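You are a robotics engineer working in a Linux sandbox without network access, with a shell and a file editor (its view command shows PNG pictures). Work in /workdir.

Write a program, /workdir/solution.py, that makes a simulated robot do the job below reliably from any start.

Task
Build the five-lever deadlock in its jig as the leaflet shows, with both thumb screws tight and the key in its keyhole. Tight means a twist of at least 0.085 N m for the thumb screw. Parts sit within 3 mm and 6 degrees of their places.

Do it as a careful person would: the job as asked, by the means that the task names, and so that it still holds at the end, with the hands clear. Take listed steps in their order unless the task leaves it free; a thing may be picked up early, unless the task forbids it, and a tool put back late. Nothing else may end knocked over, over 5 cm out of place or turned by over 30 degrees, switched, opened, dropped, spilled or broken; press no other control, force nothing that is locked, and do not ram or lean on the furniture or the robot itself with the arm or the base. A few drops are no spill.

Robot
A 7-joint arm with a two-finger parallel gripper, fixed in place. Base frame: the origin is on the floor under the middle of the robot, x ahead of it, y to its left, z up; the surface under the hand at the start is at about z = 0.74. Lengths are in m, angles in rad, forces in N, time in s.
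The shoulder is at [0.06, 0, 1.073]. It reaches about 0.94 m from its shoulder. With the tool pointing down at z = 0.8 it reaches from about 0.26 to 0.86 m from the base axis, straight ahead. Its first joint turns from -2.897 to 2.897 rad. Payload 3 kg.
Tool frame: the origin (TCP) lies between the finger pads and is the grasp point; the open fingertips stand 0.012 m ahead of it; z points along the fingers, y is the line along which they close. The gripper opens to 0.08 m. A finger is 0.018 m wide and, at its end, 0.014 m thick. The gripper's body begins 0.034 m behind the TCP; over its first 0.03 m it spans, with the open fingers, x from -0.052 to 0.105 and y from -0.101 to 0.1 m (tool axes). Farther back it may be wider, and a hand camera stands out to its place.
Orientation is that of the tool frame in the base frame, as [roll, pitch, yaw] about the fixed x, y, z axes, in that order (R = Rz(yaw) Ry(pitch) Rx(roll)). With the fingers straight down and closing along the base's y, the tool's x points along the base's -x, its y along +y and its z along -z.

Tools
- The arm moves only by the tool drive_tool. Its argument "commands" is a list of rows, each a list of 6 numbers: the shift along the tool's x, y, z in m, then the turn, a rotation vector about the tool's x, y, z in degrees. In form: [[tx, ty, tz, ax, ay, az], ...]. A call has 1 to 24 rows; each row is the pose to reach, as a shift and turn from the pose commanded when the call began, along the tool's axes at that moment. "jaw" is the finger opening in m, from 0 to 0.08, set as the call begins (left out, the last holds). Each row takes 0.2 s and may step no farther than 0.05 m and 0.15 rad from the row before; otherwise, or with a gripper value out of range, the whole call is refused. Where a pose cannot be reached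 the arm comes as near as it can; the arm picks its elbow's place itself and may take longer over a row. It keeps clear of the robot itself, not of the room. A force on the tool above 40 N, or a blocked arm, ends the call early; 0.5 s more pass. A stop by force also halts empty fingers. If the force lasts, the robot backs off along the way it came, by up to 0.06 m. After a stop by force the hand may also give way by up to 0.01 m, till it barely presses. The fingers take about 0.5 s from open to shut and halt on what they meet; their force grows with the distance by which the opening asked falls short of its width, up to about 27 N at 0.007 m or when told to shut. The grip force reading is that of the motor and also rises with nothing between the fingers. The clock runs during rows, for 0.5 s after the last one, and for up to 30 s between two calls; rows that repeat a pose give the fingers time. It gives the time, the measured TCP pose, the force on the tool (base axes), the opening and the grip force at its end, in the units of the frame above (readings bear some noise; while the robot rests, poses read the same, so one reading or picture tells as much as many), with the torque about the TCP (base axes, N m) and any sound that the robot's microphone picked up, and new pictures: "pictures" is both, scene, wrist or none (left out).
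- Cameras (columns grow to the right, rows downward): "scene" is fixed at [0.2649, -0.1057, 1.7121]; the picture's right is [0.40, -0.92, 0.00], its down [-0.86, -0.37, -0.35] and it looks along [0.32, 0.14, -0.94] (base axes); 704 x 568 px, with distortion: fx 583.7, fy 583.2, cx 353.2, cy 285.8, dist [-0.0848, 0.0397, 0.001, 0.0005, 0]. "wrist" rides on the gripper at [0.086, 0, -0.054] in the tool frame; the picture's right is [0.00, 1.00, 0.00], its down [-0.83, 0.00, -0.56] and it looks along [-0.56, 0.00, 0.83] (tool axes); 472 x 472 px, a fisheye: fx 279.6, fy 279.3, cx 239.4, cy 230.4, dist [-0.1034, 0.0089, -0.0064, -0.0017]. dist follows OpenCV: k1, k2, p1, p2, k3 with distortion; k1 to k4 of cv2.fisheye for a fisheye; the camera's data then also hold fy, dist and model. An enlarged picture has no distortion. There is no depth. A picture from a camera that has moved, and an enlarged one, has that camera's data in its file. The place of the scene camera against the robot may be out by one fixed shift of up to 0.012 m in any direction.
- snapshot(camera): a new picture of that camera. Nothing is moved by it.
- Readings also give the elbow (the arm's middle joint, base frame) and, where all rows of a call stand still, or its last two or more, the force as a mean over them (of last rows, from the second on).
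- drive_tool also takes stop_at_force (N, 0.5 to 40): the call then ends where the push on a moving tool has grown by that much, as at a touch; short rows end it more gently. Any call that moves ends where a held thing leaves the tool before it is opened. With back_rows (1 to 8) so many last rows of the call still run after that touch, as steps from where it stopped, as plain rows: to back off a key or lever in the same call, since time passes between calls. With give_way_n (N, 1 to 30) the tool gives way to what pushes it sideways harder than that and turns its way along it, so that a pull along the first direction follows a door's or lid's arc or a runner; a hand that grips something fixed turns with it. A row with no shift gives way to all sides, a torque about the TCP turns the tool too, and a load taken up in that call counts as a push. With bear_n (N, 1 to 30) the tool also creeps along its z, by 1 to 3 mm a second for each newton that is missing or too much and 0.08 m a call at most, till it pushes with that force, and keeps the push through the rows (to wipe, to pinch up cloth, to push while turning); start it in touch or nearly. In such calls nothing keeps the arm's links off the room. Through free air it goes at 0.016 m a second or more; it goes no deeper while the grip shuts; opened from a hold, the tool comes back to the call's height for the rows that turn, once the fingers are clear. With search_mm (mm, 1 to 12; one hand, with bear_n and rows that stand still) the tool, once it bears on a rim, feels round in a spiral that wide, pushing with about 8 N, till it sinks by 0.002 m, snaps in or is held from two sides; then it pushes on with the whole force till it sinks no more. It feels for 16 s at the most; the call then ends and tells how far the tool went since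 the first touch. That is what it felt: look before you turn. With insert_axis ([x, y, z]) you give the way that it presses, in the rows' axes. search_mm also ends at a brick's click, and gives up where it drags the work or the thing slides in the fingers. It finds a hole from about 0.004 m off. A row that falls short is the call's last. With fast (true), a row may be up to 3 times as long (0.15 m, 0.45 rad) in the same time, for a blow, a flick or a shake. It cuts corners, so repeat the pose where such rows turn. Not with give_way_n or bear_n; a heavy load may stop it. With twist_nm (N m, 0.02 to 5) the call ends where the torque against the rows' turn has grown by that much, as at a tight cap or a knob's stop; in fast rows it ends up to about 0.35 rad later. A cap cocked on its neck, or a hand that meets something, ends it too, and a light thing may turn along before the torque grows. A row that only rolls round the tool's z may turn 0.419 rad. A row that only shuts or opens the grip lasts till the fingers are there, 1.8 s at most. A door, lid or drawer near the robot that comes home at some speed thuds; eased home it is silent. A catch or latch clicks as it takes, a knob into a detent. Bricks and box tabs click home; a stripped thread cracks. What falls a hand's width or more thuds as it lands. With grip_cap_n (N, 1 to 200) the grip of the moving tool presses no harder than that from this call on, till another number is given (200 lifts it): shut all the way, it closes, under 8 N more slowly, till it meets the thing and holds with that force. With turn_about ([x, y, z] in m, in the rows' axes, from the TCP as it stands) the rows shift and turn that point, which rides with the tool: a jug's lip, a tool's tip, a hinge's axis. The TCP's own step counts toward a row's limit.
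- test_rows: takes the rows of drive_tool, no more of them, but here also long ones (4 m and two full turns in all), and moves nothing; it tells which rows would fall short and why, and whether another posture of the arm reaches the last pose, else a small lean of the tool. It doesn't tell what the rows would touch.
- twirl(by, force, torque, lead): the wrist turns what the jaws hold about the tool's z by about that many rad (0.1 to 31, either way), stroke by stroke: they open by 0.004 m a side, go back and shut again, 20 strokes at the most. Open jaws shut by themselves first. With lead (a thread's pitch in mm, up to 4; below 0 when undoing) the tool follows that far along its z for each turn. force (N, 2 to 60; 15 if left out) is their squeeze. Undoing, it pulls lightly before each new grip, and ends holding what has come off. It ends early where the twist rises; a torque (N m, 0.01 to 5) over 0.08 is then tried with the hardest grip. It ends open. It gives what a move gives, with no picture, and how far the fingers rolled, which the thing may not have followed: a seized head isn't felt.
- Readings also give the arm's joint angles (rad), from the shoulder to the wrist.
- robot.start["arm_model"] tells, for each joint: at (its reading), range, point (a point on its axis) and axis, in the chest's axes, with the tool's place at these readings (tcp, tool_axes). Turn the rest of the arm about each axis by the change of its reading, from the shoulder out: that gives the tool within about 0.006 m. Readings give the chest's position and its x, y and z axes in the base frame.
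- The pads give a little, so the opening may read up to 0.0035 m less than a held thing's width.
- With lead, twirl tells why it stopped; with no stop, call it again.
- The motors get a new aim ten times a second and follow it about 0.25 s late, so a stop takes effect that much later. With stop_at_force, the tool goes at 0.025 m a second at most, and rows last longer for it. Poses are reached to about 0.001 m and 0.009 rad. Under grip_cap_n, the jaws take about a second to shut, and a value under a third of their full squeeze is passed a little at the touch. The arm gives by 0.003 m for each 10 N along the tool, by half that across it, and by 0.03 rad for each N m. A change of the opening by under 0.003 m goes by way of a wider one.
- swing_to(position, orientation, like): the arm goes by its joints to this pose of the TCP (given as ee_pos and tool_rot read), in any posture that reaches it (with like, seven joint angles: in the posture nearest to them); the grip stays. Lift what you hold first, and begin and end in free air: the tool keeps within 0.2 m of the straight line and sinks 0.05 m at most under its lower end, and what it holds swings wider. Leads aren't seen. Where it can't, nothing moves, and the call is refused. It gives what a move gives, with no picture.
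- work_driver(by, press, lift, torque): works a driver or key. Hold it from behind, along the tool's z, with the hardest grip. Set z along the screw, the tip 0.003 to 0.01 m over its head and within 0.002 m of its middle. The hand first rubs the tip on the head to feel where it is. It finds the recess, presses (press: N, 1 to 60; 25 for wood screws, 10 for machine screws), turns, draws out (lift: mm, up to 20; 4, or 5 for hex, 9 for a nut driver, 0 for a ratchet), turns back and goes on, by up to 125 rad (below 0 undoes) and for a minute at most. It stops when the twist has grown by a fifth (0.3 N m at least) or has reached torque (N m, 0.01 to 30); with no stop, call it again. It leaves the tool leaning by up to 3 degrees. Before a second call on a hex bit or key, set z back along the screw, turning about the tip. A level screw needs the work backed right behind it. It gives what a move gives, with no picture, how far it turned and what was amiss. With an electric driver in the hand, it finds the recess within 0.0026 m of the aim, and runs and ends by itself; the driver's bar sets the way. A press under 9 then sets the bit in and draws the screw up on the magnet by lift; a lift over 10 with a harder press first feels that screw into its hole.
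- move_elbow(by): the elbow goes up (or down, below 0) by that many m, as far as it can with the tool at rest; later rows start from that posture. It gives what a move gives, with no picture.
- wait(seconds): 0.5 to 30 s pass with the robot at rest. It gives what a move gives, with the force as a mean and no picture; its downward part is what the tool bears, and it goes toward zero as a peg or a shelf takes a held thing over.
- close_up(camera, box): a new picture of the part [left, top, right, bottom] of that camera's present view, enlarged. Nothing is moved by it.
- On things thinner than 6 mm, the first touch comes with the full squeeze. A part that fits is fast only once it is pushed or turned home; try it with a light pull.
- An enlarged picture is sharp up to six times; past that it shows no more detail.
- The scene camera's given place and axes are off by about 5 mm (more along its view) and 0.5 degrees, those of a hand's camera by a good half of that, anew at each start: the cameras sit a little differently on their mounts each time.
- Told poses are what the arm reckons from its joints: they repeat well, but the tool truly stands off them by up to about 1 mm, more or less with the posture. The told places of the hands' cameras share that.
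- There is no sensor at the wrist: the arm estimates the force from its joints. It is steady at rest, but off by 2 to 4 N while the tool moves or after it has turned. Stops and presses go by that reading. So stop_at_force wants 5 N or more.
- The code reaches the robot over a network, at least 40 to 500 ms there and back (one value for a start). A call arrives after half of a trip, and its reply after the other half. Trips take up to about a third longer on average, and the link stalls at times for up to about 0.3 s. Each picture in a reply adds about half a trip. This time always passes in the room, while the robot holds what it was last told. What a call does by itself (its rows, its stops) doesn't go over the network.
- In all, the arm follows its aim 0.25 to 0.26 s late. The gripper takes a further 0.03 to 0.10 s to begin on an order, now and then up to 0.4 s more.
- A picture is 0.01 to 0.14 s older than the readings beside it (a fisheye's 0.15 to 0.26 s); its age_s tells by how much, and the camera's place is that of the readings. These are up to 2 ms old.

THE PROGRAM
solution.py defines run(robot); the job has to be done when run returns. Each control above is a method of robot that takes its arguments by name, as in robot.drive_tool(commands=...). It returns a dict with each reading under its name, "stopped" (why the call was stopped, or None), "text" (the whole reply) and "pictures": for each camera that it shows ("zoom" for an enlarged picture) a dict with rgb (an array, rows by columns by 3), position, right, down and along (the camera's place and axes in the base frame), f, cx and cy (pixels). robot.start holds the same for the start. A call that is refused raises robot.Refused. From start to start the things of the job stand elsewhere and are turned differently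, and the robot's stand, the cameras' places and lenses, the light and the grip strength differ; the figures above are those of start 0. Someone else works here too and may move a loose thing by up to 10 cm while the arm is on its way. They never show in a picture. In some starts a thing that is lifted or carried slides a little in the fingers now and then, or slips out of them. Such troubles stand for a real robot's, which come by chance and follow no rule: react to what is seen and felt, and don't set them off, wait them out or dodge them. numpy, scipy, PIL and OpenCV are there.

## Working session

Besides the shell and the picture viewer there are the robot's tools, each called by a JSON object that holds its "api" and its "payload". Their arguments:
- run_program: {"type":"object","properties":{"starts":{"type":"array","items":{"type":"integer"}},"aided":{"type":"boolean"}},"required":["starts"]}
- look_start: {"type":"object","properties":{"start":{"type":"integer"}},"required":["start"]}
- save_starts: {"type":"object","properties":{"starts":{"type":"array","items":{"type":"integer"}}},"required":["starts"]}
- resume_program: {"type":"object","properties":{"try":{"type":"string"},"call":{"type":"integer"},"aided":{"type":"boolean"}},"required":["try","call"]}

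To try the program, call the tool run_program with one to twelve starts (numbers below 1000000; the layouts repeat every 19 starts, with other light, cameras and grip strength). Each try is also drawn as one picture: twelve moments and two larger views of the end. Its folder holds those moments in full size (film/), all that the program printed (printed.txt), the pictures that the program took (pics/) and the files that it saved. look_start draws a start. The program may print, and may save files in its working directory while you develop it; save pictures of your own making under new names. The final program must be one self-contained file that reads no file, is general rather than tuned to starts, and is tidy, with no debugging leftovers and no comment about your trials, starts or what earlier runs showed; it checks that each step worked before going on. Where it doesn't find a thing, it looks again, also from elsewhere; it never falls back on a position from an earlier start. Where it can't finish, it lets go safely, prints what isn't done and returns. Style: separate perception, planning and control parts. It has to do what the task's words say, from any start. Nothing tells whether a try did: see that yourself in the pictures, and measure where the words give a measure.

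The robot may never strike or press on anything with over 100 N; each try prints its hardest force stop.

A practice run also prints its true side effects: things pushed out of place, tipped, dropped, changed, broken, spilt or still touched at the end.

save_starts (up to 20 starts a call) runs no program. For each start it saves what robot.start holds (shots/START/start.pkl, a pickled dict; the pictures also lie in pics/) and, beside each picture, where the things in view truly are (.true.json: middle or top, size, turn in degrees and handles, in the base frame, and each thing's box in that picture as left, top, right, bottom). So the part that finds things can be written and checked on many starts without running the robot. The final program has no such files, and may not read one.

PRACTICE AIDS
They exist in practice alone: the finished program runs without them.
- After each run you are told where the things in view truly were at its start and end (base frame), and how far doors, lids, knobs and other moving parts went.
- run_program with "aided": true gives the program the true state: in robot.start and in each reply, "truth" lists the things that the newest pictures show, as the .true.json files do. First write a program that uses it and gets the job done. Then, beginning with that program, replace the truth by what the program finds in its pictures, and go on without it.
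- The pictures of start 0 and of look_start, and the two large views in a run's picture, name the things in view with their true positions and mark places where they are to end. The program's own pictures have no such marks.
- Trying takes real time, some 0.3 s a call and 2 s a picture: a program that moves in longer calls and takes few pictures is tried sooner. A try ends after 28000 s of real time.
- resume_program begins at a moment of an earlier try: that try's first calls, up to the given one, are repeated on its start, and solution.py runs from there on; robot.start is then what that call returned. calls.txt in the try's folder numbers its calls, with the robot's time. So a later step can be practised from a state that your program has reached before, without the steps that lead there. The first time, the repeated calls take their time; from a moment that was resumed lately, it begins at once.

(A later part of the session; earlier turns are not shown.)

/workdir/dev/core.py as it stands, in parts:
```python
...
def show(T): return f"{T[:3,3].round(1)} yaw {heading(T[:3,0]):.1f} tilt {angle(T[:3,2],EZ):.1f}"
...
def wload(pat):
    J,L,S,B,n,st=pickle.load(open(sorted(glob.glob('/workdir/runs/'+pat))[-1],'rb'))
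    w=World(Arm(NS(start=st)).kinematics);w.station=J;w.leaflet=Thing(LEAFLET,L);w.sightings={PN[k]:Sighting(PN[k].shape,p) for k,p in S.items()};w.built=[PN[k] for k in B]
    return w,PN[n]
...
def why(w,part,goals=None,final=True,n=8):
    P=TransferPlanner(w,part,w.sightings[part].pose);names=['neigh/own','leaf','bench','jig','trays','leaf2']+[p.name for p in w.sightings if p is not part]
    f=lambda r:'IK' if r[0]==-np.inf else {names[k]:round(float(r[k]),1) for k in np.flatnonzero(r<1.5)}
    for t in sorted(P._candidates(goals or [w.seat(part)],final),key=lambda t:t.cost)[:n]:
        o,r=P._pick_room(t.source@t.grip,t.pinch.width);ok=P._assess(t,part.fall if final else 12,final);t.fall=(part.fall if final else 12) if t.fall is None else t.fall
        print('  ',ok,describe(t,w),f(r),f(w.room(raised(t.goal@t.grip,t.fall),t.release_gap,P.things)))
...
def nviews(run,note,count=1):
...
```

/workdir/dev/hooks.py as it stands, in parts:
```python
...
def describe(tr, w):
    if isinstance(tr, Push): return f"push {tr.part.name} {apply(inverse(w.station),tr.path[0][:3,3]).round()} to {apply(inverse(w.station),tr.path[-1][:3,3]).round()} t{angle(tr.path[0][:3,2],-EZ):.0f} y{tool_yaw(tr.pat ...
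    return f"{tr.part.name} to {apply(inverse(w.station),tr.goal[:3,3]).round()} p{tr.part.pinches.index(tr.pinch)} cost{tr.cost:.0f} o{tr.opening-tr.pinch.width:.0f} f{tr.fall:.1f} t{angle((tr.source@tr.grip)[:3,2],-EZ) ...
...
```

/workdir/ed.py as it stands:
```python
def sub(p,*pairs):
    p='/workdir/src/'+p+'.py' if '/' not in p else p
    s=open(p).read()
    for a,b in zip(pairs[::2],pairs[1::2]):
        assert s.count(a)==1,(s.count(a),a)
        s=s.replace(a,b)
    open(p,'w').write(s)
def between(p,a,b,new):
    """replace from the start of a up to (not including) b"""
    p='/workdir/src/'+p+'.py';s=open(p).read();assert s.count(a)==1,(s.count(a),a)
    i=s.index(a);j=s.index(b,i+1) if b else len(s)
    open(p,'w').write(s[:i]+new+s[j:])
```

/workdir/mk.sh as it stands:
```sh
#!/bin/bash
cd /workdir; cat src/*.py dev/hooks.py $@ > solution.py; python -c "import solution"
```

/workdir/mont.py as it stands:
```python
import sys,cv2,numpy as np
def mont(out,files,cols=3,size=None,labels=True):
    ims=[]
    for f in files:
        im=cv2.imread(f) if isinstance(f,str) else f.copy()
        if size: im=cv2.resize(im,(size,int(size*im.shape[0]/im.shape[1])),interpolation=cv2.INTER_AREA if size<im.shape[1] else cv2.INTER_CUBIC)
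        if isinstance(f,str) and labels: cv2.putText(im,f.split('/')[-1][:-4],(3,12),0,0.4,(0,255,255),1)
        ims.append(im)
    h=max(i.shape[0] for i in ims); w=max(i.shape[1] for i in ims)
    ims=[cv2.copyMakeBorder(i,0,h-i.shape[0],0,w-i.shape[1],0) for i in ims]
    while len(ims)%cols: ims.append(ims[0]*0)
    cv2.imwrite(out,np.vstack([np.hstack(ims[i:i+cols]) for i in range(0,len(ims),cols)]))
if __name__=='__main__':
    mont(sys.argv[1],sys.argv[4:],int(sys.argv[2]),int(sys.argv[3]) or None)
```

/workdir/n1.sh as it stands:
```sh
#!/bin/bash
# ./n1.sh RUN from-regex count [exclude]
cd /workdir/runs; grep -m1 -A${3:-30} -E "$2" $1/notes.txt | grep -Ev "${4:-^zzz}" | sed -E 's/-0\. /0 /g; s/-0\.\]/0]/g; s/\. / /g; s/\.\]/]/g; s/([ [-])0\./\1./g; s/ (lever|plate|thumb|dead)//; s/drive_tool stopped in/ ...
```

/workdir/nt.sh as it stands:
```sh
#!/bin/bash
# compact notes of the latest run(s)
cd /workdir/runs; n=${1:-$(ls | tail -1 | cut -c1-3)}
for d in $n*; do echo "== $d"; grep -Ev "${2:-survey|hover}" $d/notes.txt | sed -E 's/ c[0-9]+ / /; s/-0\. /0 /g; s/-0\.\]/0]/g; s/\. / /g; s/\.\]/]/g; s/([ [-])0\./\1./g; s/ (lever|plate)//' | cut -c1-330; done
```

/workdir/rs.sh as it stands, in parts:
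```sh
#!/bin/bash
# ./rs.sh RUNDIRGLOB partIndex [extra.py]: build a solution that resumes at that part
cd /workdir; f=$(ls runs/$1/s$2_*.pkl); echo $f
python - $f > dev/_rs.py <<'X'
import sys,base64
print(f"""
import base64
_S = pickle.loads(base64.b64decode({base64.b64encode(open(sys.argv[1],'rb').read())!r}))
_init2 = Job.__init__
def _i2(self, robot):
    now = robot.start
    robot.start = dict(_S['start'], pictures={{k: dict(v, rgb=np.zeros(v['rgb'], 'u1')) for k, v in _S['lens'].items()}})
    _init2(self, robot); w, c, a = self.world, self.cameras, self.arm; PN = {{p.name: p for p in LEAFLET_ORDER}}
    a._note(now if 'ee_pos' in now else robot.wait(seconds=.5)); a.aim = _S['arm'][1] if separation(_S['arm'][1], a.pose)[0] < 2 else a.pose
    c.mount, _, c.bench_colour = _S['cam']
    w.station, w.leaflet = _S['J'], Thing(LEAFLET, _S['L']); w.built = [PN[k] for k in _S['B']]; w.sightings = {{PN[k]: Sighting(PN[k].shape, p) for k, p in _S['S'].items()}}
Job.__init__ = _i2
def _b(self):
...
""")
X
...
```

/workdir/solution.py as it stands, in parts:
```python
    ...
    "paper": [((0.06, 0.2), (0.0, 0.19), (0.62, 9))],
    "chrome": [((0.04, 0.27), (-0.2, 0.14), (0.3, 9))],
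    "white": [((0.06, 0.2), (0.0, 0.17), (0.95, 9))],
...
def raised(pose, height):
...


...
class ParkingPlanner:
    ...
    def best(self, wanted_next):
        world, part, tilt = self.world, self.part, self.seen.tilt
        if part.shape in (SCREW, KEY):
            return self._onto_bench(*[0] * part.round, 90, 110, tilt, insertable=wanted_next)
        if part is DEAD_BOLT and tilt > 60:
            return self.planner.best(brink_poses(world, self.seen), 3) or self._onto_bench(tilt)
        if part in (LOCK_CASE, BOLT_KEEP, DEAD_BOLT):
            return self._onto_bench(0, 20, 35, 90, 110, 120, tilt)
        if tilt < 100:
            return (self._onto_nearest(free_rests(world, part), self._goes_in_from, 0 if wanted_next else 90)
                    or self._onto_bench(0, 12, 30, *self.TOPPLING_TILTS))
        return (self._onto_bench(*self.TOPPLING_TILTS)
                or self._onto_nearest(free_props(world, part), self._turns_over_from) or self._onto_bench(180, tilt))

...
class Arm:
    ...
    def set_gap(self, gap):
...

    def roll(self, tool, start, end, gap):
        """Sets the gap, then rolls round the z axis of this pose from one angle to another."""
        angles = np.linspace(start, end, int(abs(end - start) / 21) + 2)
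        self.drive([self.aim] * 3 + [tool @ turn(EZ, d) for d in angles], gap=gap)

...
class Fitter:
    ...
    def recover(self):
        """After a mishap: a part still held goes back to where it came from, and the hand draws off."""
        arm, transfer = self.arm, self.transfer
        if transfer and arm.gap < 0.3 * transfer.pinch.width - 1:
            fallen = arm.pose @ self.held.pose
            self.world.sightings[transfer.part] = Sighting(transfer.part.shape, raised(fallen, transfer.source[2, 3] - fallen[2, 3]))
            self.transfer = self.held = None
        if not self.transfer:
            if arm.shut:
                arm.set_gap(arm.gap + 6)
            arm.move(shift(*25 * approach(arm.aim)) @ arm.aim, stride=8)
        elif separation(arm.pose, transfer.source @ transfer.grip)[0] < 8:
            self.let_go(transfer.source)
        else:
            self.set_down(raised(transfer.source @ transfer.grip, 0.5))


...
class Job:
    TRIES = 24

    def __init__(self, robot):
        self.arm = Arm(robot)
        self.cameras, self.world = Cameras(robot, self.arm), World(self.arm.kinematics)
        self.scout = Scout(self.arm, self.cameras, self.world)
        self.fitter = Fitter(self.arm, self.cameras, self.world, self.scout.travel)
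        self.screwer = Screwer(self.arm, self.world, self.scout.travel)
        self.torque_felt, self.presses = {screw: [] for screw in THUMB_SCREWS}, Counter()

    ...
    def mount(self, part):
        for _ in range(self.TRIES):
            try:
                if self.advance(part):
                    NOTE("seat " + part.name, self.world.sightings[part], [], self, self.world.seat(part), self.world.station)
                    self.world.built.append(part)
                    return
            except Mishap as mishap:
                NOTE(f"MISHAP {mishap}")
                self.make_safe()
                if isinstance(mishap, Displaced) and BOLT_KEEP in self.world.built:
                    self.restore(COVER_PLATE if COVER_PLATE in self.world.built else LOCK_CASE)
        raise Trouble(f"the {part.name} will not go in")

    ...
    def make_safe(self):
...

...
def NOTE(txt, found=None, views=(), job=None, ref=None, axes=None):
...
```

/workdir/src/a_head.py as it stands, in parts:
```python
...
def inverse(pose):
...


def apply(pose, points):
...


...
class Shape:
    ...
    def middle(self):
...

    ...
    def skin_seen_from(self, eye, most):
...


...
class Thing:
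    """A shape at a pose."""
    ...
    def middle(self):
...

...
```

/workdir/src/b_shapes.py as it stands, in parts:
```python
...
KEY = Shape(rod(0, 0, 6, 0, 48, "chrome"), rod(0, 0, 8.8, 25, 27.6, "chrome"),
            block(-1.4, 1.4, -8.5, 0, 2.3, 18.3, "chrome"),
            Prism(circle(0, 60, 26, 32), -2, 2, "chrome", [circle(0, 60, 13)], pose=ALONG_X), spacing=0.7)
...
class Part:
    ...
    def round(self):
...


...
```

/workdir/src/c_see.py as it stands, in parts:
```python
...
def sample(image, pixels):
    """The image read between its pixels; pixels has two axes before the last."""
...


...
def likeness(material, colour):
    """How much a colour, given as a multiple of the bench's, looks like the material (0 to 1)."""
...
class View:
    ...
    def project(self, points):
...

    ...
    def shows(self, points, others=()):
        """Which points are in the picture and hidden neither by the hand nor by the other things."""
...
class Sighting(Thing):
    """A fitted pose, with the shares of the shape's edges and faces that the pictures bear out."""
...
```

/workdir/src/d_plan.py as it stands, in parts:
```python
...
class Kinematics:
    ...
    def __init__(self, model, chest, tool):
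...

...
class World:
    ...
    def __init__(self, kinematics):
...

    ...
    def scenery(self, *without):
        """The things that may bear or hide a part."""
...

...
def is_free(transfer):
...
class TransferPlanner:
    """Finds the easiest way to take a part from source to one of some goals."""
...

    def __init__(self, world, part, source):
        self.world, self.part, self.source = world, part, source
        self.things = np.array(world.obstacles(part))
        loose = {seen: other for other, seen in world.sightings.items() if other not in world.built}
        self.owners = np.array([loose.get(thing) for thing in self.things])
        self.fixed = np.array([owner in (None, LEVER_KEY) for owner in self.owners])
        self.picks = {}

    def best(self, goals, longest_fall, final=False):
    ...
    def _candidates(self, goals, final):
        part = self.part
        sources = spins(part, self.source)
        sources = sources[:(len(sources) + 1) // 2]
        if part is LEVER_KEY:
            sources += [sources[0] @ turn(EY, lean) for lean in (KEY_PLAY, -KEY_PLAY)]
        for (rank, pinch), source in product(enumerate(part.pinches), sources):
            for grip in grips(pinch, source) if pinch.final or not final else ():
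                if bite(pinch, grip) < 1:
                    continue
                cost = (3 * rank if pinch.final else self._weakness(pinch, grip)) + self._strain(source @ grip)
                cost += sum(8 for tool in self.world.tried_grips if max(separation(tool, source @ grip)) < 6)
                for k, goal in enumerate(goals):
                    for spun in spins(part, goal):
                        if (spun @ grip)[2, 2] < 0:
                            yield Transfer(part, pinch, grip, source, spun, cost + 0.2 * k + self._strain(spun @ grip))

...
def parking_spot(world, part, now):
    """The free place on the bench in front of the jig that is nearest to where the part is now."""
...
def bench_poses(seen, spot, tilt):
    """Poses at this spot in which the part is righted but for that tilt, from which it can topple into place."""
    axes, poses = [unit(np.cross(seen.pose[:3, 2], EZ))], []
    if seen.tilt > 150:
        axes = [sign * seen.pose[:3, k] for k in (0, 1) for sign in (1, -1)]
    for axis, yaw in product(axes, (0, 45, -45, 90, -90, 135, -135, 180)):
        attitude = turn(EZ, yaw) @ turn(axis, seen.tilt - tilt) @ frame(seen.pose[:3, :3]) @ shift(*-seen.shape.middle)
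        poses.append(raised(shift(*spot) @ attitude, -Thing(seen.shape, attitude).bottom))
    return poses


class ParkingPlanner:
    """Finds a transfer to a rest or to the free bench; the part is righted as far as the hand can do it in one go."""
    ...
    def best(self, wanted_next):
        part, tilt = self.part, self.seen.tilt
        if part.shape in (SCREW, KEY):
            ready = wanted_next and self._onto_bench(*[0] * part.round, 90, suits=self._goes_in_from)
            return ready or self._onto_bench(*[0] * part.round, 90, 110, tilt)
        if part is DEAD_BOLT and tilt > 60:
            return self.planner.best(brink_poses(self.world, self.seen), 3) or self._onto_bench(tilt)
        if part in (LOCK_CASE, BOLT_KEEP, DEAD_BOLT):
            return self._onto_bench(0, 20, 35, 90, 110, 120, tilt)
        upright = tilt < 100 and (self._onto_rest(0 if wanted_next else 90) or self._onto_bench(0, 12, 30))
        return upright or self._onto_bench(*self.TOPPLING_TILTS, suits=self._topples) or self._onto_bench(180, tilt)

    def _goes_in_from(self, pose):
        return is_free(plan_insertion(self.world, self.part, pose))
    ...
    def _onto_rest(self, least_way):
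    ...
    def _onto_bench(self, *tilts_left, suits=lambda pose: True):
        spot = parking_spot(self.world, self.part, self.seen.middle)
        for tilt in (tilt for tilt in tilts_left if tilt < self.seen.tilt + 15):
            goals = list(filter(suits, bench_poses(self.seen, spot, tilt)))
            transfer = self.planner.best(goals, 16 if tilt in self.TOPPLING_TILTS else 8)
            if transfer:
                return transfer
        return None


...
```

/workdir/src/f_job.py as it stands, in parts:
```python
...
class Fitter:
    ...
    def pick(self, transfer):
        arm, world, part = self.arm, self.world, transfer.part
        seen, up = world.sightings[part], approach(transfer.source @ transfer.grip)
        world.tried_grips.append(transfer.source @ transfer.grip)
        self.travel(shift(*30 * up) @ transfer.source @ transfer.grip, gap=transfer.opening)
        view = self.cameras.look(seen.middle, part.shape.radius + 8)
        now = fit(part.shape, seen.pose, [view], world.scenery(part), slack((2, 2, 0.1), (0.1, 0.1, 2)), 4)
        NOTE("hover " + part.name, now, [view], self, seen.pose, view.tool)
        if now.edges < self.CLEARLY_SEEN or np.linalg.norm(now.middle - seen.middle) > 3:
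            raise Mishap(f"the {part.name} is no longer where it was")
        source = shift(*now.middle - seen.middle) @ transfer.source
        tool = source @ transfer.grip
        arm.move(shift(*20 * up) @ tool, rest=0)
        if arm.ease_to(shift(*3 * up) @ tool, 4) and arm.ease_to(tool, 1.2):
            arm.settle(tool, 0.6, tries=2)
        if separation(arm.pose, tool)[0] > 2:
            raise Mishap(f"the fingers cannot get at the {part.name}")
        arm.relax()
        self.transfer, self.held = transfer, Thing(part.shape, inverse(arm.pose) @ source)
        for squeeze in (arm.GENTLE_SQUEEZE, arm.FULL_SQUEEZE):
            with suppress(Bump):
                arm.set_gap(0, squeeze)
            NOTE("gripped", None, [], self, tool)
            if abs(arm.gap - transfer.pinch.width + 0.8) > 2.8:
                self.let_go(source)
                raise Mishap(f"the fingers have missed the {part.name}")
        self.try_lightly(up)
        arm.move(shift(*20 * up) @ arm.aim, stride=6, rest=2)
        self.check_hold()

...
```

```bash
cd /workdir/dev; cat > t.py <<'X'
from core import *
for pat in ['034_start78/w119*','034_start78/w125*','034_start78/w153*','034_start78/w098*','034_start78/w131*','034_start82/w079*']:
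    w,p=wload(pat);seen=w.sightings[p];spot=parking_spot(w,p,seen.middle)
    print(pat,p.name,show(inverse(w.station)@seen.pose),'base',seen.middle.round(),'spot',spot.round(),'facing',round(w.facing))
    P0=p.pinches
    for k in (-2,-1):
        p.pinches=[P0[k]]
        why(w,p,bench_poses(seen,spot,78),False,3)
    p.pinches=P0
X
python t.py
```

```text
034_start78/w119* white lever [ 297.  -206.8   -7.1] yaw 98.0 tilt 179.3 base [484. 251. 742.] spot [420. 323. 740.] facing 45
   False white lever to [ 197. -175.   39.] p0 cost35 o14 f0.0 t24/77 y8/7  {'neigh/own': -13.8} {'bench': -10.4, 'trays': -6.1, 'green lever': -1.3, 'black lever': -2.3}
   False white lever to [ 197. -175.   39.] p0 cost35 o14 f0.0 t21/80 y8/7  {'neigh/own': -13.9} {'bench': -13.4, 'trays': -6.5, 'green lever': -4.0, 'black lever': -3.9, 'spacer plate': -4.2}
   False white lever to [ 197. -175.   39.] p0 cost35 o14 f0.0 t27/74 y8/7  IK {'bench': -7.3, 'trays': -5.2}
   False white lever to [ 197. -175.   39.] p0 cost37 o14 f0.0 t24/77 y8/7  {'neigh/own': -13.8} {'bench': -41.8, 'jig': -3.2, 'trays': -7.0, 'black lever': -2.8, 'spacer plate': -0.5}
   False white lever to [ 197. -175.   39.] p0 cost37 o14 f0.0 t21/80 y8/7  {'neigh/own': -14.0} {'bench': -43.0, 'jig': -1.0, 'trays': -7.0, 'black lever': -1.6}
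   False white lever to [ 197. -175.   39.] p0 cost37 o14 f0.0 t27/74 y8/7  {'neigh/own': -13.8, 'bench': -1.1} {'bench': -38.7, 'jig': -3.4, 'trays': -7.0, 'green lever': -4.2, 'black lever': -3.5, 'spacer plate': -4.1}
034_start78/w125* white lever [ 216.5 -192.9   -7.4] yaw 144.0 tilt 179.1 base [422. 323. 741.] spot [403. 341. 740.] facing 45
   True white lever to [ 169. -179.   39.] p0 cost43 o14 f11.4 t24/77 y54/53  {'bench': 1.5} {'bench': 1.4}
   False white lever to [ 169. -179.   39.] p0 cost35 o14 f12.0 t21/80 y54/53  {'bench': 1.5} {'bench': -1.0, 'lock case': -2.5}
   False white lever to [ 169. -179.   39.] p0 cost35 o14 f0.0 t27/74 y54/53  {'bench': -1.9} {'bench': -6.8}
   False white lever to [ 169. -179.   39.] p0 cost37 o14 f12.0 t24/77 y54/53  {} {'bench': -29.4, 'jig': -6.4, 'trays': -5.5, 'lock case': -4.0, 'thumb screw 1': -7.5, 'thumb screw 2': -2.4}
   False white lever to [ 169. -179.   39.] p0 cost37 o14 f12.0 t21/80 y54/53  {} {'bench': -32.4, 'jig': -7.9, 'trays': -7.0, 'lock case': -4.2, 'bolt keep': 0.5, 'dead bolt': -4.2, 'red lever': -2.3, 'thumb screw 1': -2.5, 'thumb screw 2': -2.4}
   False white lever to [ 169. -179.   39.] p0 cost37 o14 f0.0 t27/74 y54/53  {'bench': -1.7} {'bench': -38.3, 'jig': -7.1, 'trays': -6.6, 'lock case': -4.2, 'thumb screw 1': -4.6, 'thumb screw 2': -0.3}
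034_start78/w153* white lever [ 108.8 -176.2   -7.3] yaw 67.8 tilt 179.7 base [379. 396. 741.] spot [399. 372. 740.] facing 45
   False white lever to [ 150. -154.   39.] p0 cost35 o14 f0.0 t24/78 y-22/-22  IK {'bench': -10.9, 'trays': -6.0, 'black lever': -3.7, 'key': -2.5}
   False white lever to [ 146. -156.   39.] p0 cost35 o14 f0.0 t24/78 y-22/23  IK {'bench': -10.9, 'jig': -0.1, 'trays': -6.0, 'lock case': -4.4, 'bolt keep': -4.0, 'dead bolt': -5.2, 'black lever': -1.8}
   False white lever to [ 150. -154.   39.] p0 cost35 o14 f0.0 t21/81 y-22/-22  IK {'bench': -13.8, 'trays': -6.9, 'blue lever': -0.2, 'black lever': -4.2, 'key': -2.9}
   False white lever to [ 150. -154.   39.] p0 cost37 o14 f0.0 t24/78 y-22/-22  IK {'bench': -42.2, 'jig': -6.5, 'trays': -7.0, 'blue lever': -4.1, 'green lever': -3.3, 'black lever': -4.1, 'key': -2.4}
   False white lever to [ 146. -156.   39.] p0 cost37 o14 f0.0 t24/78 y-22/23  IK {'bench': -42.2, 'jig': -7.8, 'trays': -6.9, 'lock case': -4.2, 'dead bolt': -5.4, 'red lever': -4.1, 'black lever': -1.1}
   False white lever to [ 150. -154.   39.] p0 cost37 o14 f12.0 t21/81 y-22/-22  {} {'bench': -33.2, 'jig': -6.6, 'trays': -7.0, 'blue lever': -3.6, 'green lever': -3.3, 'black lever': -3.5, 'key': -2.4}
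034_start78/w098* white lever [113.1 -16.3   0.8] yaw 18.4 tilt 179.3 base [492. 489. 749.] spot [399. 372. 740.] facing 45
   False white lever to [ 154. -159.   -2.] p0 cost34 o14 f0.0 t24/77 y109/63  {'trays': -4.4} {'bench': -28.0, 'jig': -5.4, 'trays': -4.6, 'lock case': -4.1, 'dead bolt': -2.0, 'thumb screw 1': -3.3, 'thumb screw 2': -4.0, 'bolt keep': -3.6}
   False white lever to [ 154. -159.   -2.] p0 cost34 o5 f0.0 t21/80 y109/63  {'trays': -2.2} {'bench': -31.0, 'jig': -7.8, 'trays': -6.7, 'lock case': -3.9, 'dead bolt': -1.1, 'thumb screw 1': -2.4, 'thumb screw 2': -3.8, 'bolt keep': -4.2}
   False white lever to [ 154. -159.   -2.] p0 cost34 o14 f0.0 t27/74 y109/63  {'trays': -5.9} {'bench': -24.9, 'jig': 0.5, 'trays': -6.2, 'lock case': -3.3, 'dead bolt': -2.3, 'thumb screw 1': -3.8, 'bolt keep': -3.4}
   False white lever to [ 154. -159.   -2.] p0 cost36 o5 f0.0 t24/77 y109/63  {'neigh/own': -0.1, 'trays': -4.4, 'green lever': -1.1} {}
   False white lever to [ 154. -159.   -2.] p0 cost37 o5 f0.0 t21/80 y109/63  {'neigh/own': -0.1, 'trays': -4.4, 'green lever': -1.2} {'bench': 0.4}
   False white lever to [ 154. -159.   -2.] p0 cost37 o9 f0.0 t27/74 y109/63  {'neigh/own': 0.4, 'trays': -4.5, 'green lever': -1.1} {}
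034_start78/w131* white lever [ 121.2 -107.9   -2.3] yaw 132.2 tilt 154.3 base [419. 450. 748.] spot [399. 372. 740.] facing 45
   False white lever to [ 164. -176.    4.] p0 cost23 o5 f0.0 t26/51 y42/42  {'bench': -5.6, 'thumb screw 2': -0.8} {'neigh/own': 0.7, 'bench': -38.8, 'trays': -6.8, 'black lever': -3.5}
   False white lever to [ 164. -176.    4.] p0 cost23 o5 f0.0 t26/51 y41/44  {'bench': -5.6, 'thumb screw 2': 0.7} {'bench': -39.1, 'trays': -6.6, 'black lever': -3.9}
   False white lever to [ 164. -176.    4.] p0 cost23 o5 f0.0 t26/51 y43/41  {'bench': -5.6, 'thumb screw 2': -1.7} {'neigh/own': -3.0, 'bench': -39.2, 'trays': -7.0, 'black lever': -2.1}
   False white lever to [ 164. -176.    4.] p0 cost26 o5 f0.0 t26/51 y42/42  {'neigh/own': -0.6, 'bench': -5.4} {'bench': -38.7, 'trays': -6.5, 'black lever': -2.2}
   False white lever to [ 164. -176.    4.] p0 cost26 o5 f0.0 t26/51 y41/44  {'neigh/own': -0.4, 'bench': -5.4} {'bench': -39.0, 'trays': -6.9, 'black lever': -2.0}
   False white lever to [ 164. -176.    4.] p0 cost26 o5 f0.0 t26/51 y43/41  {'neigh/own': -0.5, 'bench': -5.4} {'bench': -39.1, 'trays': -6.9, 'black lever': -3.9}
034_start82/w079* red lever [205.9 -15.3   0.8] yaw 1.1 tilt 179.8 base [540. -45. 750.] spot [396. 206. 740.] facing 0
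   False red lever to [ -22. -158.   -2.] p0 cost34 o9 f0.0 t24/78 y91/91  {'trays': -4.5, 'black lever': -1.1} {'bench': -28.7, 'trays': -4.7}
   False red lever to [ -22. -158.   -2.] p0 cost34 o9 f0.0 t21/81 y91/91  {'trays': -4.3, 'black lever': -1.2} {'bench': -31.7, 'trays': -6.9}
   False red lever to [ -22. -158.   -2.] p0 cost34 o9 f0.0 t27/75 y91/91  {'trays': -4.6, 'black lever': -1.2} {'bench': -25.6, 'trays': -1.4}
   False red lever to [ -22. -158.   -2.] p0 cost36 o5 f0.0 t24/78 y91/91  {'neigh/own': -0.1, 'trays': -4.2, 'black lever': -1.2} {}
   False red lever to [ -22. -158.   -2.] p0 cost36 o5 f0.0 t21/81 y91/91  {'neigh/own': -0.1, 'trays': -4.2, 'black lever': -1.2} {'bench': -0.4}
   False red lever to [ -22. -158.   -2.] p0 cost36 o9 f0.0 t27/75 y91/91  {'neigh/own': 0.4, 'trays': -4.0, 'black lever': -0.9} {}
```

```bash
cd /workdir; PYTHONPATH=. python - <<'X'
from ed import *
sub('d_plan','''    def __init__(self, world, part, source):
        self.world, self.part, self.source = world, part, source
        self.things''','''    def __init__(self, world, part, source, pinches=None):
        self.world, self.part, self.source, self.pinches = world, part, source, pinches or part.pinches
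        self.things''',
'product(enumerate(part.pinches), sources)','product(enumerate(self.pinches), sources)',
'''    def __init__(self, world, part, source):
        self.world, self.part, self.seen = world, part, Thing(part.shape, source)
        self.planner = TransferPlanner(world, part, source)''','''    def __init__(self, world, part, source, pinches=None):
        self.world, self.part, self.seen = world, part, Thing(part.shape, source)
        self.planner = TransferPlanner(world, part, source, pinches)''',
'''        return upright or self._onto_bench(*self.TOPPLING_TILTS, suits=self._topples) or self._onto_bench(180, tilt)
''','''        return (upright or self._turn_over() or self._onto_bench(180, suits=self._turns_over_from)
                or self._onto_bench(180, tilt))

    def _turn_over(self):
        return self._onto_bench(*self.TOPPLING_TILTS, suits=self._topples)

    def _turns_over_from(self, pose):
        end_pinches = [pinch for pinch in self.part.pinches if pinch.straight]
        return is_free(ParkingPlanner(self.world, self.part, pose, end_pinches)._turn_over())
''')
X
cd dev; cat > t.py <<'X'
from core import *
for pat in ['034_start78/w119*','034_start78/w125*','034_start78/w153*','034_start78/w098*','034_start78/w131*','034_start82/w079*']:
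    w,p=wload(pat)
    for k in range(2):
        t=time.time();tr=ParkingPlanner(w,p,w.sightings[p].pose).best(True)
        print(pat,tr and (describe(tr,w),round(Thing(p.shape,tr.goal).tilt)),round(time.time()-t))
        if not tr or Thing(p.shape,tr.goal).tilt<100: break
        w.sightings[p]=Sighting(p.shape,tr.goal)
X
python t.py
```

```text
034_start78/w119* ('white lever to [ 215. -194.   -7.] p27 cost26 o14 f1.7 t1/1 y-82/-37 ', 179) 65
034_start78/w119* ('white lever to [ 169. -179.   39.] p38 cost41 o5 f11.1 t24/77 y53/52 ', 80) 6
034_start78/w125* ('white lever to [ 169. -179.   39.] p38 cost40 o14 f11.4 t24/77 y54/53 ', 79) 6
034_start78/w153* ('white lever to [ 154. -159.   -2.] p39 cost49 o14 f14.7 t15/87 y158/68 ', 78) 7
034_start78/w098* ('white lever to [ 129. -165.   -7.] p26 cost47 o9 f1.7 t1/0 y-13/-13 ', 180) 68
034_start78/w098* ('white lever to [ 180. -156.   -2.] p39 cost45 o14 f7.7 t24/85 y108/108 ', 71) 4
034_start78/w131* ('white lever to [ 171. -163.   -3.] p9 cost14 o14 f0.8 t5/5 y-58/-13 ', 154) 8
034_start78/w131* ('white lever to [ 196. -163.   -3.] p12 cost8 o14 f0.0 t4/4 y-3/-3 ', 154) 9
034_start82/w079* ('red lever to [ -41. -174.   -7.] p7 cost24 o14 f1.6 t0/0 y1/46 ', 180) 75
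034_start82/w079* ('red lever to [ -44. -158.   -2.] p39 cost77 o14 f14.3 t21/89 y136/91 ', 70) 4
```

```bash
cd /workdir; PYTHONPATH=. python - <<'X'
from ed import *
sub('d_plan','    if seen.tilt > 150:\n','    if seen.tilt > 150 > tilt:\n',
'if tilt < self.seen.tilt + 15):','if tilt < self.seen.tilt + 15 or tilt == 180):',
'''        upright = tilt < 100 and (self._onto_rest(0 if wanted_next else 90) or self._onto_bench(0, 12, 30))
        return (upright or self._turn_over() or self._onto_bench(180, suits=self._turns_over_from)
                or self._onto_bench(180, tilt))
''','''        if tilt < 100:
            upright = self._onto_rest(0 if wanted_next else 90) or self._onto_bench(0, 12, 30)
            return upright or self._turn_over() or self._onto_bench(tilt)
        return self._turn_over() or self._onto_bench(180, suits=self._turns_over_from) or self._onto_bench(180, tilt)
''')
X
cd dev; python t.py; cd ..; ls runs/034_start78/s0[45]*; ./n1.sh 034_start78 "^11[0-9] " 22
```

```text
034_start78/w119* ('white lever to [ 216. -194.   -7.] p27 cost26 o14 f1.5 t1/0 y-82/-37 ', 180) 21
034_start78/w119* ('white lever to [ 169. -178.   39.] p38 cost42 o14 f12.7 t24/78 y53/53 ', 78) 6
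034_start78/w125* ('white lever to [ 169. -179.   39.] p38 cost40 o14 f11.4 t24/77 y54/53 ', 79) 6
034_start78/w153* ('white lever to [ 154. -159.   -2.] p39 cost49 o14 f14.7 t15/87 y158/68 ', 78) 7
034_start78/w098* ('white lever to [ 129. -165.   -7.] p26 cost47 o9 f1.5 t1/0 y-13/-13 ', 180) 28
034_start78/w098* ('white lever to [ 180. -156.   -2.] p39 cost46 o14 f8.3 t24/86 y108/108 ', 70) 4
034_start78/w131* ('white lever to [ 171. -163.   -8.] p9 cost17 o14 f7.5 t5/25 y-58/-15 ', 180) 22
034_start78/w131* ('white lever to [ 170. -157.   39.] p38 cost46 o14 f15.9 t24/78 y87/42 ', 78) 6
034_start82/w079* ('red lever to [ -41. -174.   -7.] p7 cost24 o14 f1.6 t0/0 y1/46 ', 180) 27
034_start82/w079* ('red lever to [ -44. -158.   -2.] p39 cost77 o14 f14.3 t21/89 y136/91 ', 70) 4
runs/034_start78/s04_316.pkl
110 c398 survey cover e0.84 f0.97 [-180.4 92.3 9.3] y9.0 t0.2
111 c398 survey blue e0.70 f0.88 [212.8 91.4 -10] y-5.0 t32.9
112 c398 survey green e0.82 f0.97 [133.6 21.7 5.1] y-.2 t3.8
113 c398 survey white e0.08 f0.21 [313.1 -222.8 .7] y112.6 t40.7
114 c398 survey black e0.80 f0.67 [209.3 -42.1 10] y0.6 t2.2
115 c398 survey spacer e0.79 f0.88 [132.2 82.4 7.4] y1.6 t3.0
116 c398 survey screw 1 e0.80 f0.83 [-69.8 -1.1 .7] y2.5 t15.2
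117 c398 survey screw 2 e0.74 f0.78 [74.5 -162.4 -9.1] y3.2 t9.7
118 c398 survey white e0.73 f0.91 [295.6 -205.7 -6] y97.9 t176.8
119 c402 inspect white e0.83 f0.99 [297 -206.8 -7.1] y98.0 t179.3
120 c402 PLAN white to [215 -194 -7] p27 cost26 o14 f1.7 t1/1 y-82/-37
121 c404 hover white e0.88 f0.99 d[.6 -.2 0][0 0 0]
122 c414 gripped err[-.2 .4 .3][0 -.3 .1] F[.4 -.9 0] gap 56.8
123 c415 gripped err[-.3 .5 .3][0 -.3 .1] F[.3 -1.1 .2] gap 56.4
124 c418 in hand white e0.86 f1.00 d[-.4 -.2 -.4][.5 .4 -.7]
125 c433 inspect white e0.86 f0.98 [216.5 -192.9 -7.4] y144.0 t179.1
126 c433 PLAN white to [124 -104 -2] p11 cost30 o14 f2.1 t1/30 y132/123
127 c435 hover white e0.79 f1.00 d[.1 -.9 -.1][0 -.1 .5]
128 c446 gripped err[.3 -.2 -.1][-.1 -.1 0] F[3.9 -1.5 9.5] gap 58.1
129 c447 gripped err[.4 -.4 .2][.2 0 .1] F[2.5 -.9 6.5] gap 57.8
130 c450 in hand white e0.88 f0.99 d[-.6 -.6 -.7][-.6 -1.3 .3]
131 c468 inspect white e0.87 f0.99 [121.2 -107.9 -2.3] y132.2 t154.3
132 c468 PLAN white to [149 -181 4] p9 cost38 o14 f11.7 t45/31 y119/77
```

```bash
cd /workdir; cat dev/u.py; echo '_UNTIL = 5' > dev/u.py; ./rs.sh 034_start78 04 dev/u.py
```

```text
_UNTIL = 3; Job.TRIES = 6
runs/034_start78/s04_316.pkl
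```

{"api": "resume_program", "payload": {"try": "034_start78", "call": 433}}

```text
start 78: the program ran to its end; ended at 974 s after 183 calls; force stops 1, the hardest at 40 N; side effects: none; picture: runs/035_start78/film.png
truly, at the start (base frame, m): lock case middle [0.21, 0.638, 0.759], turned 159.0 degrees; bolt keep middle [0.524, 0.632, 0.75], turned 83.0 degrees; dead bolt middle [0.487, 0.752, 0.749], turned -30.0 degrees; red lever middle [0.585, 0.445, 0.759], turned -45.0 degrees; white lever middle [0.487, 0.455, 0.759], turned -45.0 degrees; blue lever middle [0.629, 0.489, 0.759], turned -45.0 degrees; black lever middle [0.541, 0.401, 0.759], turned -45.0 degrees; green lever middle [0.531, 0.499, 0.759], turned -45.0 degrees; spacer plate middle [0.572, 0.542, 0.759], turned -43.0 degrees; cover plate middle [0.344, 0.785, 0.759], turned -36.0 degrees; lever key middle [0.667, 0.515, 0.784], turned -45.0 degrees; thumb screw middle [0.355, 0.635, 0.761], turned -3.0 degrees; thumb screw middle [0.343, 0.428, 0.75], turned -145.0 degrees; contact rotor middle [0.554, 0.19, 0.757], turned -45.0 degrees; switch base middle [0.591, 0.142, 0.76], turned -33.0 degrees; detent ring middle [0.515, 0.229, 0.752], turned -45.0 degrees
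truly, at the end (base frame, m): lock case middle [0.406, 0.593, 0.763], turned -45.0 degrees; bolt keep middle [0.453, 0.545, 0.76], turned -45.0 degrees; dead bolt middle [0.421, 0.587, 0.761], turned -45.0 degrees; red lever middle [0.408, 0.602, 0.757], turned -45.0 degrees; white lever middle [0.407, 0.602, 0.759], turned -49.0 degrees; blue lever middle [0.629, 0.489, 0.759], turned -45.0 degrees; black lever middle [0.541, 0.401, 0.759], turned -45.0 degrees; green lever middle [0.531, 0.499, 0.759], turned -45.0 degrees; spacer plate middle [0.572, 0.542, 0.759], turned -43.0 degrees; cover plate middle [0.344, 0.785, 0.759], turned -36.0 degrees; lever key middle [0.667, 0.515, 0.784], turned -45.0 degrees; thumb screw middle [0.355, 0.635, 0.761], turned -3.0 degrees; thumb screw middle [0.343, 0.428, 0.75], turned -145.0 degrees; rivet middle [0.163, 0.793, 0.765], turned -45.0 degrees; rivet middle [0.197, 0.827, 0.765], turned -45.0 degrees; face cap middle [0.573, 0.27, 0.753], turned -45.0 degrees
Not fitted: blue lever, black lever, green lever, spacer plate, cover plate, thumb screw 1, thumb screw 2, key.
sim 974 s, cpu 58 s, 183 calls, 273 MB
```

```bash
cd /workdir; ./nt.sh 035 "survey" | cut -c1-170
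```

```text
== 035_start78
1 inspect white e0.00 f0.00 [131.5 -705.8 -749.7] y45.1 t0.0
2 around white e0.74 f0.91 [216.3 -193.2 -6.3] y143.1 t173.3
3 inspect white e0.80 f0.97 [216.4 -192.8 -7.5] y143.9 t179.6
4 PLAN white to [169 -179 39] p38 cost40 o14 f11.9 t24/77 y54/54
5 hover white e0.83 f0.95 d[.4 -.4 -.2][-.1 0 -.1]
6 STOPPED drive_tool stopped in row 1: the force on the tool passed its limit at 40 N (the F[.2, -2.4, 4.7]
7 gripped err[-.1 -.1 .4][-.1 -.3 -.2] F[1.8 -1.6 4.7] gap 26.2
8 MISHAP the fingers have missed the white
9 inspect white e0.86 f0.98 [216.4 -192.8 -7.2] y144.0 t179.3
10 PLAN white to [169 -179 39] p38 cost48 o14 f11.8 t24/77 y54/53
11 hover white e0.84 f0.95 d[.5 -.3 -.2][-.1 0 -.1]
12 gripped err[.1 -.1 .2][-.3 -.2 0] F[2 .3 4.6] gap 23.8
13 gripped err[.1 -.1 .2][-.3 -.2 0] F[2.2 .5 4.7] gap 22.8
14 in hand white e0.72 f0.72 d[.2 -.8 .3][-.8 .1 -.3]
15 inspect white e0.00 f0.00 [131.5 -705.8 -749.7] y45.1 t0.0
16 around white e0.73 f0.90 [223.4 -207.4 -7.5] y157.5 t178.9
17 inspect white e0.85 f0.98 [223.8 -207.7 -7.2] y157.5 t179.4
18 PLAN white to [194 -210 -7] p38 cost25 o9 f1.9 t3/3 y68/68
19 hover white e0.84 f0.99 d[0 -.7 0][0 0 0]
20 gripped err[-.2 .2 .2][-.1 .1 .2] F[2.5 -1.5 7.9] gap 23.5
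21 gripped err[-.2 -.2 .1][-.2 .3 .3] F[1.8 -1.9 8.4] gap 22.8
22 in hand white e0.84 f0.99 d[.2 -.8 -.4][-.2 0 0]
23 inspect white e0.83 f0.98 [192.8 -210.6 -7.3] y157.3 t179.3
24 PLAN white to [194 -200 39] p38 cost42 o9 f11.8 t24/77 y67/67
25 hover white e0.85 f0.95 d[.5 -.8 -.2][-.1 0 -.2]
26 gripped err[.2 -.7 .4][-.2 .3 .1] F[2.4 -2 8.3] gap 23.5
27 gripped err[.1 -.8 .2][-.3 -.1 .1] F[2.6 -.8 7.1] gap 22.8
28 in hand white e0.51 f0.35 d[-.1 -.7 -.2][-.3 -.1 .2]
29 inspect white e0.84 f0.94 [158.5 -184.1 -9.6] y-26.2 t1.3
30 PLAN white to [-26 7 8] p2 cost15 o14 f14.7 t0/0 y64/90
31 hover white e0.85 f0.98 d[.4 -.7 -.1][0 -.1 .1]
32 gripped err[.1 -.1 -.1][0 -.2 0] F[3.3 -.2 4.6] gap 23.8
33 gripped err[.2 -.1 -.1][0 -.2 0] F[2.9 -.2 4.1] gap 23.1
34 in hand white e0.83 f0.96 d[0 -.9 -.1][-.1 -.4 .6]
35 in hand white e0.78 f0.88 d[0 0 0][0 -.1 0]
36 base e0.62 f0.90 d[.4 -.6 .1][0 0 .1]
37 above err[-.4 .2 19.2][0 .1 .1] F[2.1 -1.8 4.2] gap 23.1
38 down 14.8 False err[-.1 .2 14.5][0 -.2 -.3] F[2.2 -.2 4.1] gap 23.1
39 in hand white e0.80 f0.89 d[0 0 -.1][0 -.1 0]
40 inspect white e0.71 f0.98 [-26.2 6.3 8.4] y-3.9 t1.1
41 seat white e0.71 f0.98 d[-.2 -.3 .5][0 0 -3.8]
```

```bash
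cd /workdir; grep -h "inspect key" runs/03[34]_*/notes.txt | cut -c1-80; f=$(grep -l "inspect key" runs/033_*/notes.txt | head -3); L=""; for x in $f; do d=$(dirname $x); for n in $(grep "inspect key" $x | cut -d' ' -f1); do L="$L $d/n$(printf %03d $n)_0.jpg"; done; done; python mont.py pics/a.png 3 400 $L
```

```text
175 c691 inspect key e0.58 f0.62 [238.4 131. -2.4] y0.0 t0.2
185 c739 inspect key e0.75 f0.97 [-0.9 -18.2 0.2] y-1.0 t0.2
185 c748 inspect key e0.57 f0.64 [239. 130.4 -2.] y0.0 t0.3
195 c793 inspect key e0.73 f0.99 [-1. -18.1 0.4] y-1.6 t0.2
179 c699 inspect key e0.59 f0.62 [239.4 129.6 -2.] y-0.0 t0.1
189 c741 inspect key e0.74 f0.98 [0. -18.2 0.5] y-0.5 t0.2
189 c763 inspect key e0.55 f0.62 [238.6 130.6 -1.8] y-0.0 t0.2
199 c809 inspect key e0.67 f0.96 [-0.3 -17.4 0.6] y-0.7 t0.2
170 c655 inspect key e0.52 f0.63 [238.8 130.7 -2.] y0.0 t0.2
180 c700 inspect key e0.66 f0.97 [-0.7 -18.1 -0.1] y-1.0 t0.2
236 c858 inspect key e0.58 f0.64 [239.1 130.2 -1.7] y-0.1 t0.1
246 c899 inspect key e0.73 f0.96 [-0.3 -18.4 0.6] y-0.9 t0.5
195 c770 inspect key e0.58 f0.63 [239. 129.6 -1.6] y-0.1 t0.1
205 c816 inspect key e0.70 f0.97 [-0.7 -18.1 0.5] y-1.0 t0.1
298 c1125 inspect key e0.58 f0.62 [238.9 130.6 -2.1] y0.0 t0.3
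306 c1156 inspect key e0.56 f0.59 [218. 118.2 -2.] y-2.4 t0.3
317 c1198 inspect key e0.75 f0.99 [0.6 -18.3 0.1] y-0.6 t0.2
255 c946 inspect key e0.51 f0.65 [238.3 131.8 -2.2] y-0.1 t0.3
266 c994 inspect key e0.66 f0.95 [-0. -18. -0.1] y-1.6 t0.7
222 c830 inspect key e0.57 f0.62 [238.2 131.7 -2.] y0.0 t0.2
230 c856 inspect key e0.45 f0.96 [1.2 -16.3 -3.6] y-6.6 t3.8
234 c876 inspect key e0.21 f0.95 [-13.8 -13.2 -2.4] y-119.3 t3.7
236 c892 inspect key e0.28 f0.76 [25.1 42.3 2.6] y89.8 t25.1
```

View /workdir/pics/a.png

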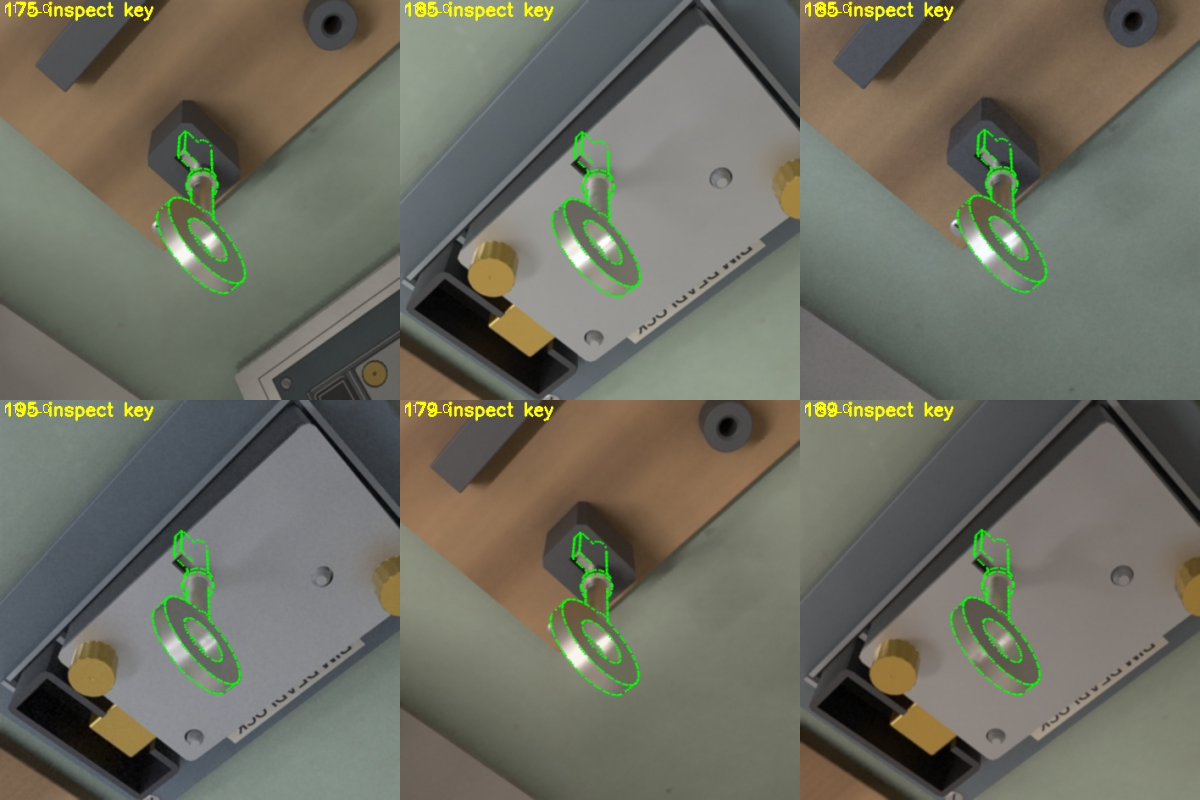

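```bash
cd /workdir/dev; cat > t.py <<'X'
from core import *
for f in sorted(glob.glob('/workdir/runs/033_*/notes.txt')):
    run=f.split('/')[-2]
    n=[int(l.split()[0]) for l in open(f) if 'inspect key' in l]
    if not n or not glob.glob(f'/workdir/runs/{run}/log.pk?'): continue
    w,p=wload(f'{run}/w{n[0]:03d}*');t=w.sightings[p]
    for v in nviews(run,n[0],2):
        skin=KEY.skin_seen_from(apply(inverse(t.pose),v.eye),150);skin=skin[v.shows(apply(t.pose,skin.point),w.scenery(p))]
        c=sample(v.colour,v.project(apply(t.pose,skin.point))[:,None])[:,0];a=likeness('chrome',c);L=np.log(c+.05);b=a<.5
        m=np.c_[L[:,0]-L[:,1],L[:,2]-L[:,1],c.max(1)]
        print(run,len(a),a.mean().round(2),b.sum() and np.percentile(m[b],[15,50,85],axis=0).T.round(2).tolist())
X
python t.py | head -8
```

```text
033_start57 181 0.54 [[0.01, 0.03, 0.3], [-0.22, -0.07, -0.05], [0.68, 0.71, 0.73]]
033_start57 190 0.69 [[0.01, 0.02, 0.07], [-0.07, -0.06, 0.16], [0.44, 0.69, 0.7]]
033_start58 185 0.57 [[0.01, 0.04, 0.3], [-0.21, -0.06, -0.04], [0.58, 0.64, 0.65]]
033_start58 184 0.7 [[0.01, 0.02, 0.07], [-0.05, -0.04, 0.16], [0.39, 0.63, 0.65]]
033_start63 190 0.52 [[0.01, 0.08, 0.31], [-0.23, -0.06, 0.09], [0.67, 0.76, 0.79]]
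033_start63 186 0.73 [[0.01, 0.02, 0.07], [-0.05, -0.04, -0.04], [0.73, 0.83, 0.85]]
033_start67 182 0.58 [[0.0, 0.03, 0.29], [-0.22, -0.07, -0.04], [0.56, 0.6, 0.61]]
033_start67 192 0.66 [[-0.0, 0.01, 0.05], [-0.07, -0.06, 0.16], [0.4, 0.61, 0.63]]
```

```bash
cd /workdir; PYTHONPATH=. python - <<'X'
from ed import *
sub('c_see','"chrome": [((0.04, 0.27), (-0.2, 0.14), (0.3, 9))],','"chrome": [((0.04, 0.29), (-0.23, 0.14), (0.3, 9)), ((-0.01, 0.1), (-0.15, -0.04), (0.3, 0.9))],')
sub('e_control','''    def roll(self, tool''','''    def grip(self, squeeze):
        """Shuts the fingers, once more if a jolt has halted them."""
        for _ in range(2):
            with suppress(Bump):
                self.set_gap(0, squeeze)
                return

    def roll(self, tool''')
sub('f_job','''            with suppress(Bump):
                arm.set_gap(0, squeeze)
''','''            arm.grip(squeeze)
''',
'''        for _ in range(self.TRIES):
            try:''','''        mishaps = Counter()
        for _ in range(self.TRIES):
            try:''',
'''                self.make_safe()
                if isinstance''','''                mishaps[str(mishap)] += 1
                if mishaps[str(mishap)] > self.PATIENCE:
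                    raise
                self.make_safe()
                if isinstance''',
'''    TRIES = 24
''','''    TRIES = 24      # steps for one part
    PATIENCE = 6    # how often the same mishap may befall it
''',
'''            fallen = arm.pose @ self.held.pose
            self.world.sightings[transfer.part] = Sighting(transfer.part.shape, raised(fallen, transfer.source[2, 3] - fallen[2, 3]))
''','''            fallen = arm.pose @ self.held.pose
            fallen[2, 3] = transfer.source[2, 3]
            self.world.sightings[transfer.part] = Sighting(transfer.part.shape, fallen)
''')
X
cd dev; python t.py | head -8 | cut -c1-24; cd ..; awk 'length>120 && !/NOTE/ {print FILENAME": "FNR}' src/*.py
cat > final.sh <<'X'
#!/bin/bash
# builds the tidy program
cd /workdir; cat src/*.py | grep -v '^ *NOTE(' > solution.py; python -c "import solution"; awk 'length>120 {print "long: "FNR}' solution.py; grep -n NOTE solution.py; python -m pyflakes solution.py 2>/dev/null; wc -l solution.py
X
chmod +x final.sh; ./final.sh; python - <<'X'
import re
s=open('/workdir/solution.py').read()
names=set(re.findall(r'(?:def|class) (\w+)',s))|set(re.findall(r'\b([A-Z][A-Z_]{2,})\b',s))|set(re.findall(r'self\.(\w+)',s))
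print([n for n in names if len(re.findall(r'\b'+n+r'\b',s))<2])
X
```

```text
033_start57 181 0.77 [[0
033_start57 190 0.85 [[0
033_start58 185 0.76 [[0
033_start58 184 0.81 [[0
033_start63 190 0.7 [[0.
033_start63 186 0.84 [[0
033_start67 182 0.78 [[0
033_start67 192 0.83 [[0
2249 solution.py
['INTER_LINEAR', 'BORDER_CONSTANT', 'BORDER_REPLICATE', '__getitem__']
```

```bash
cd /workdir; ./mk.sh; df -h /workdir | tail -1
```

```text
/dev/vda        252G   11G   71G  14% /
```

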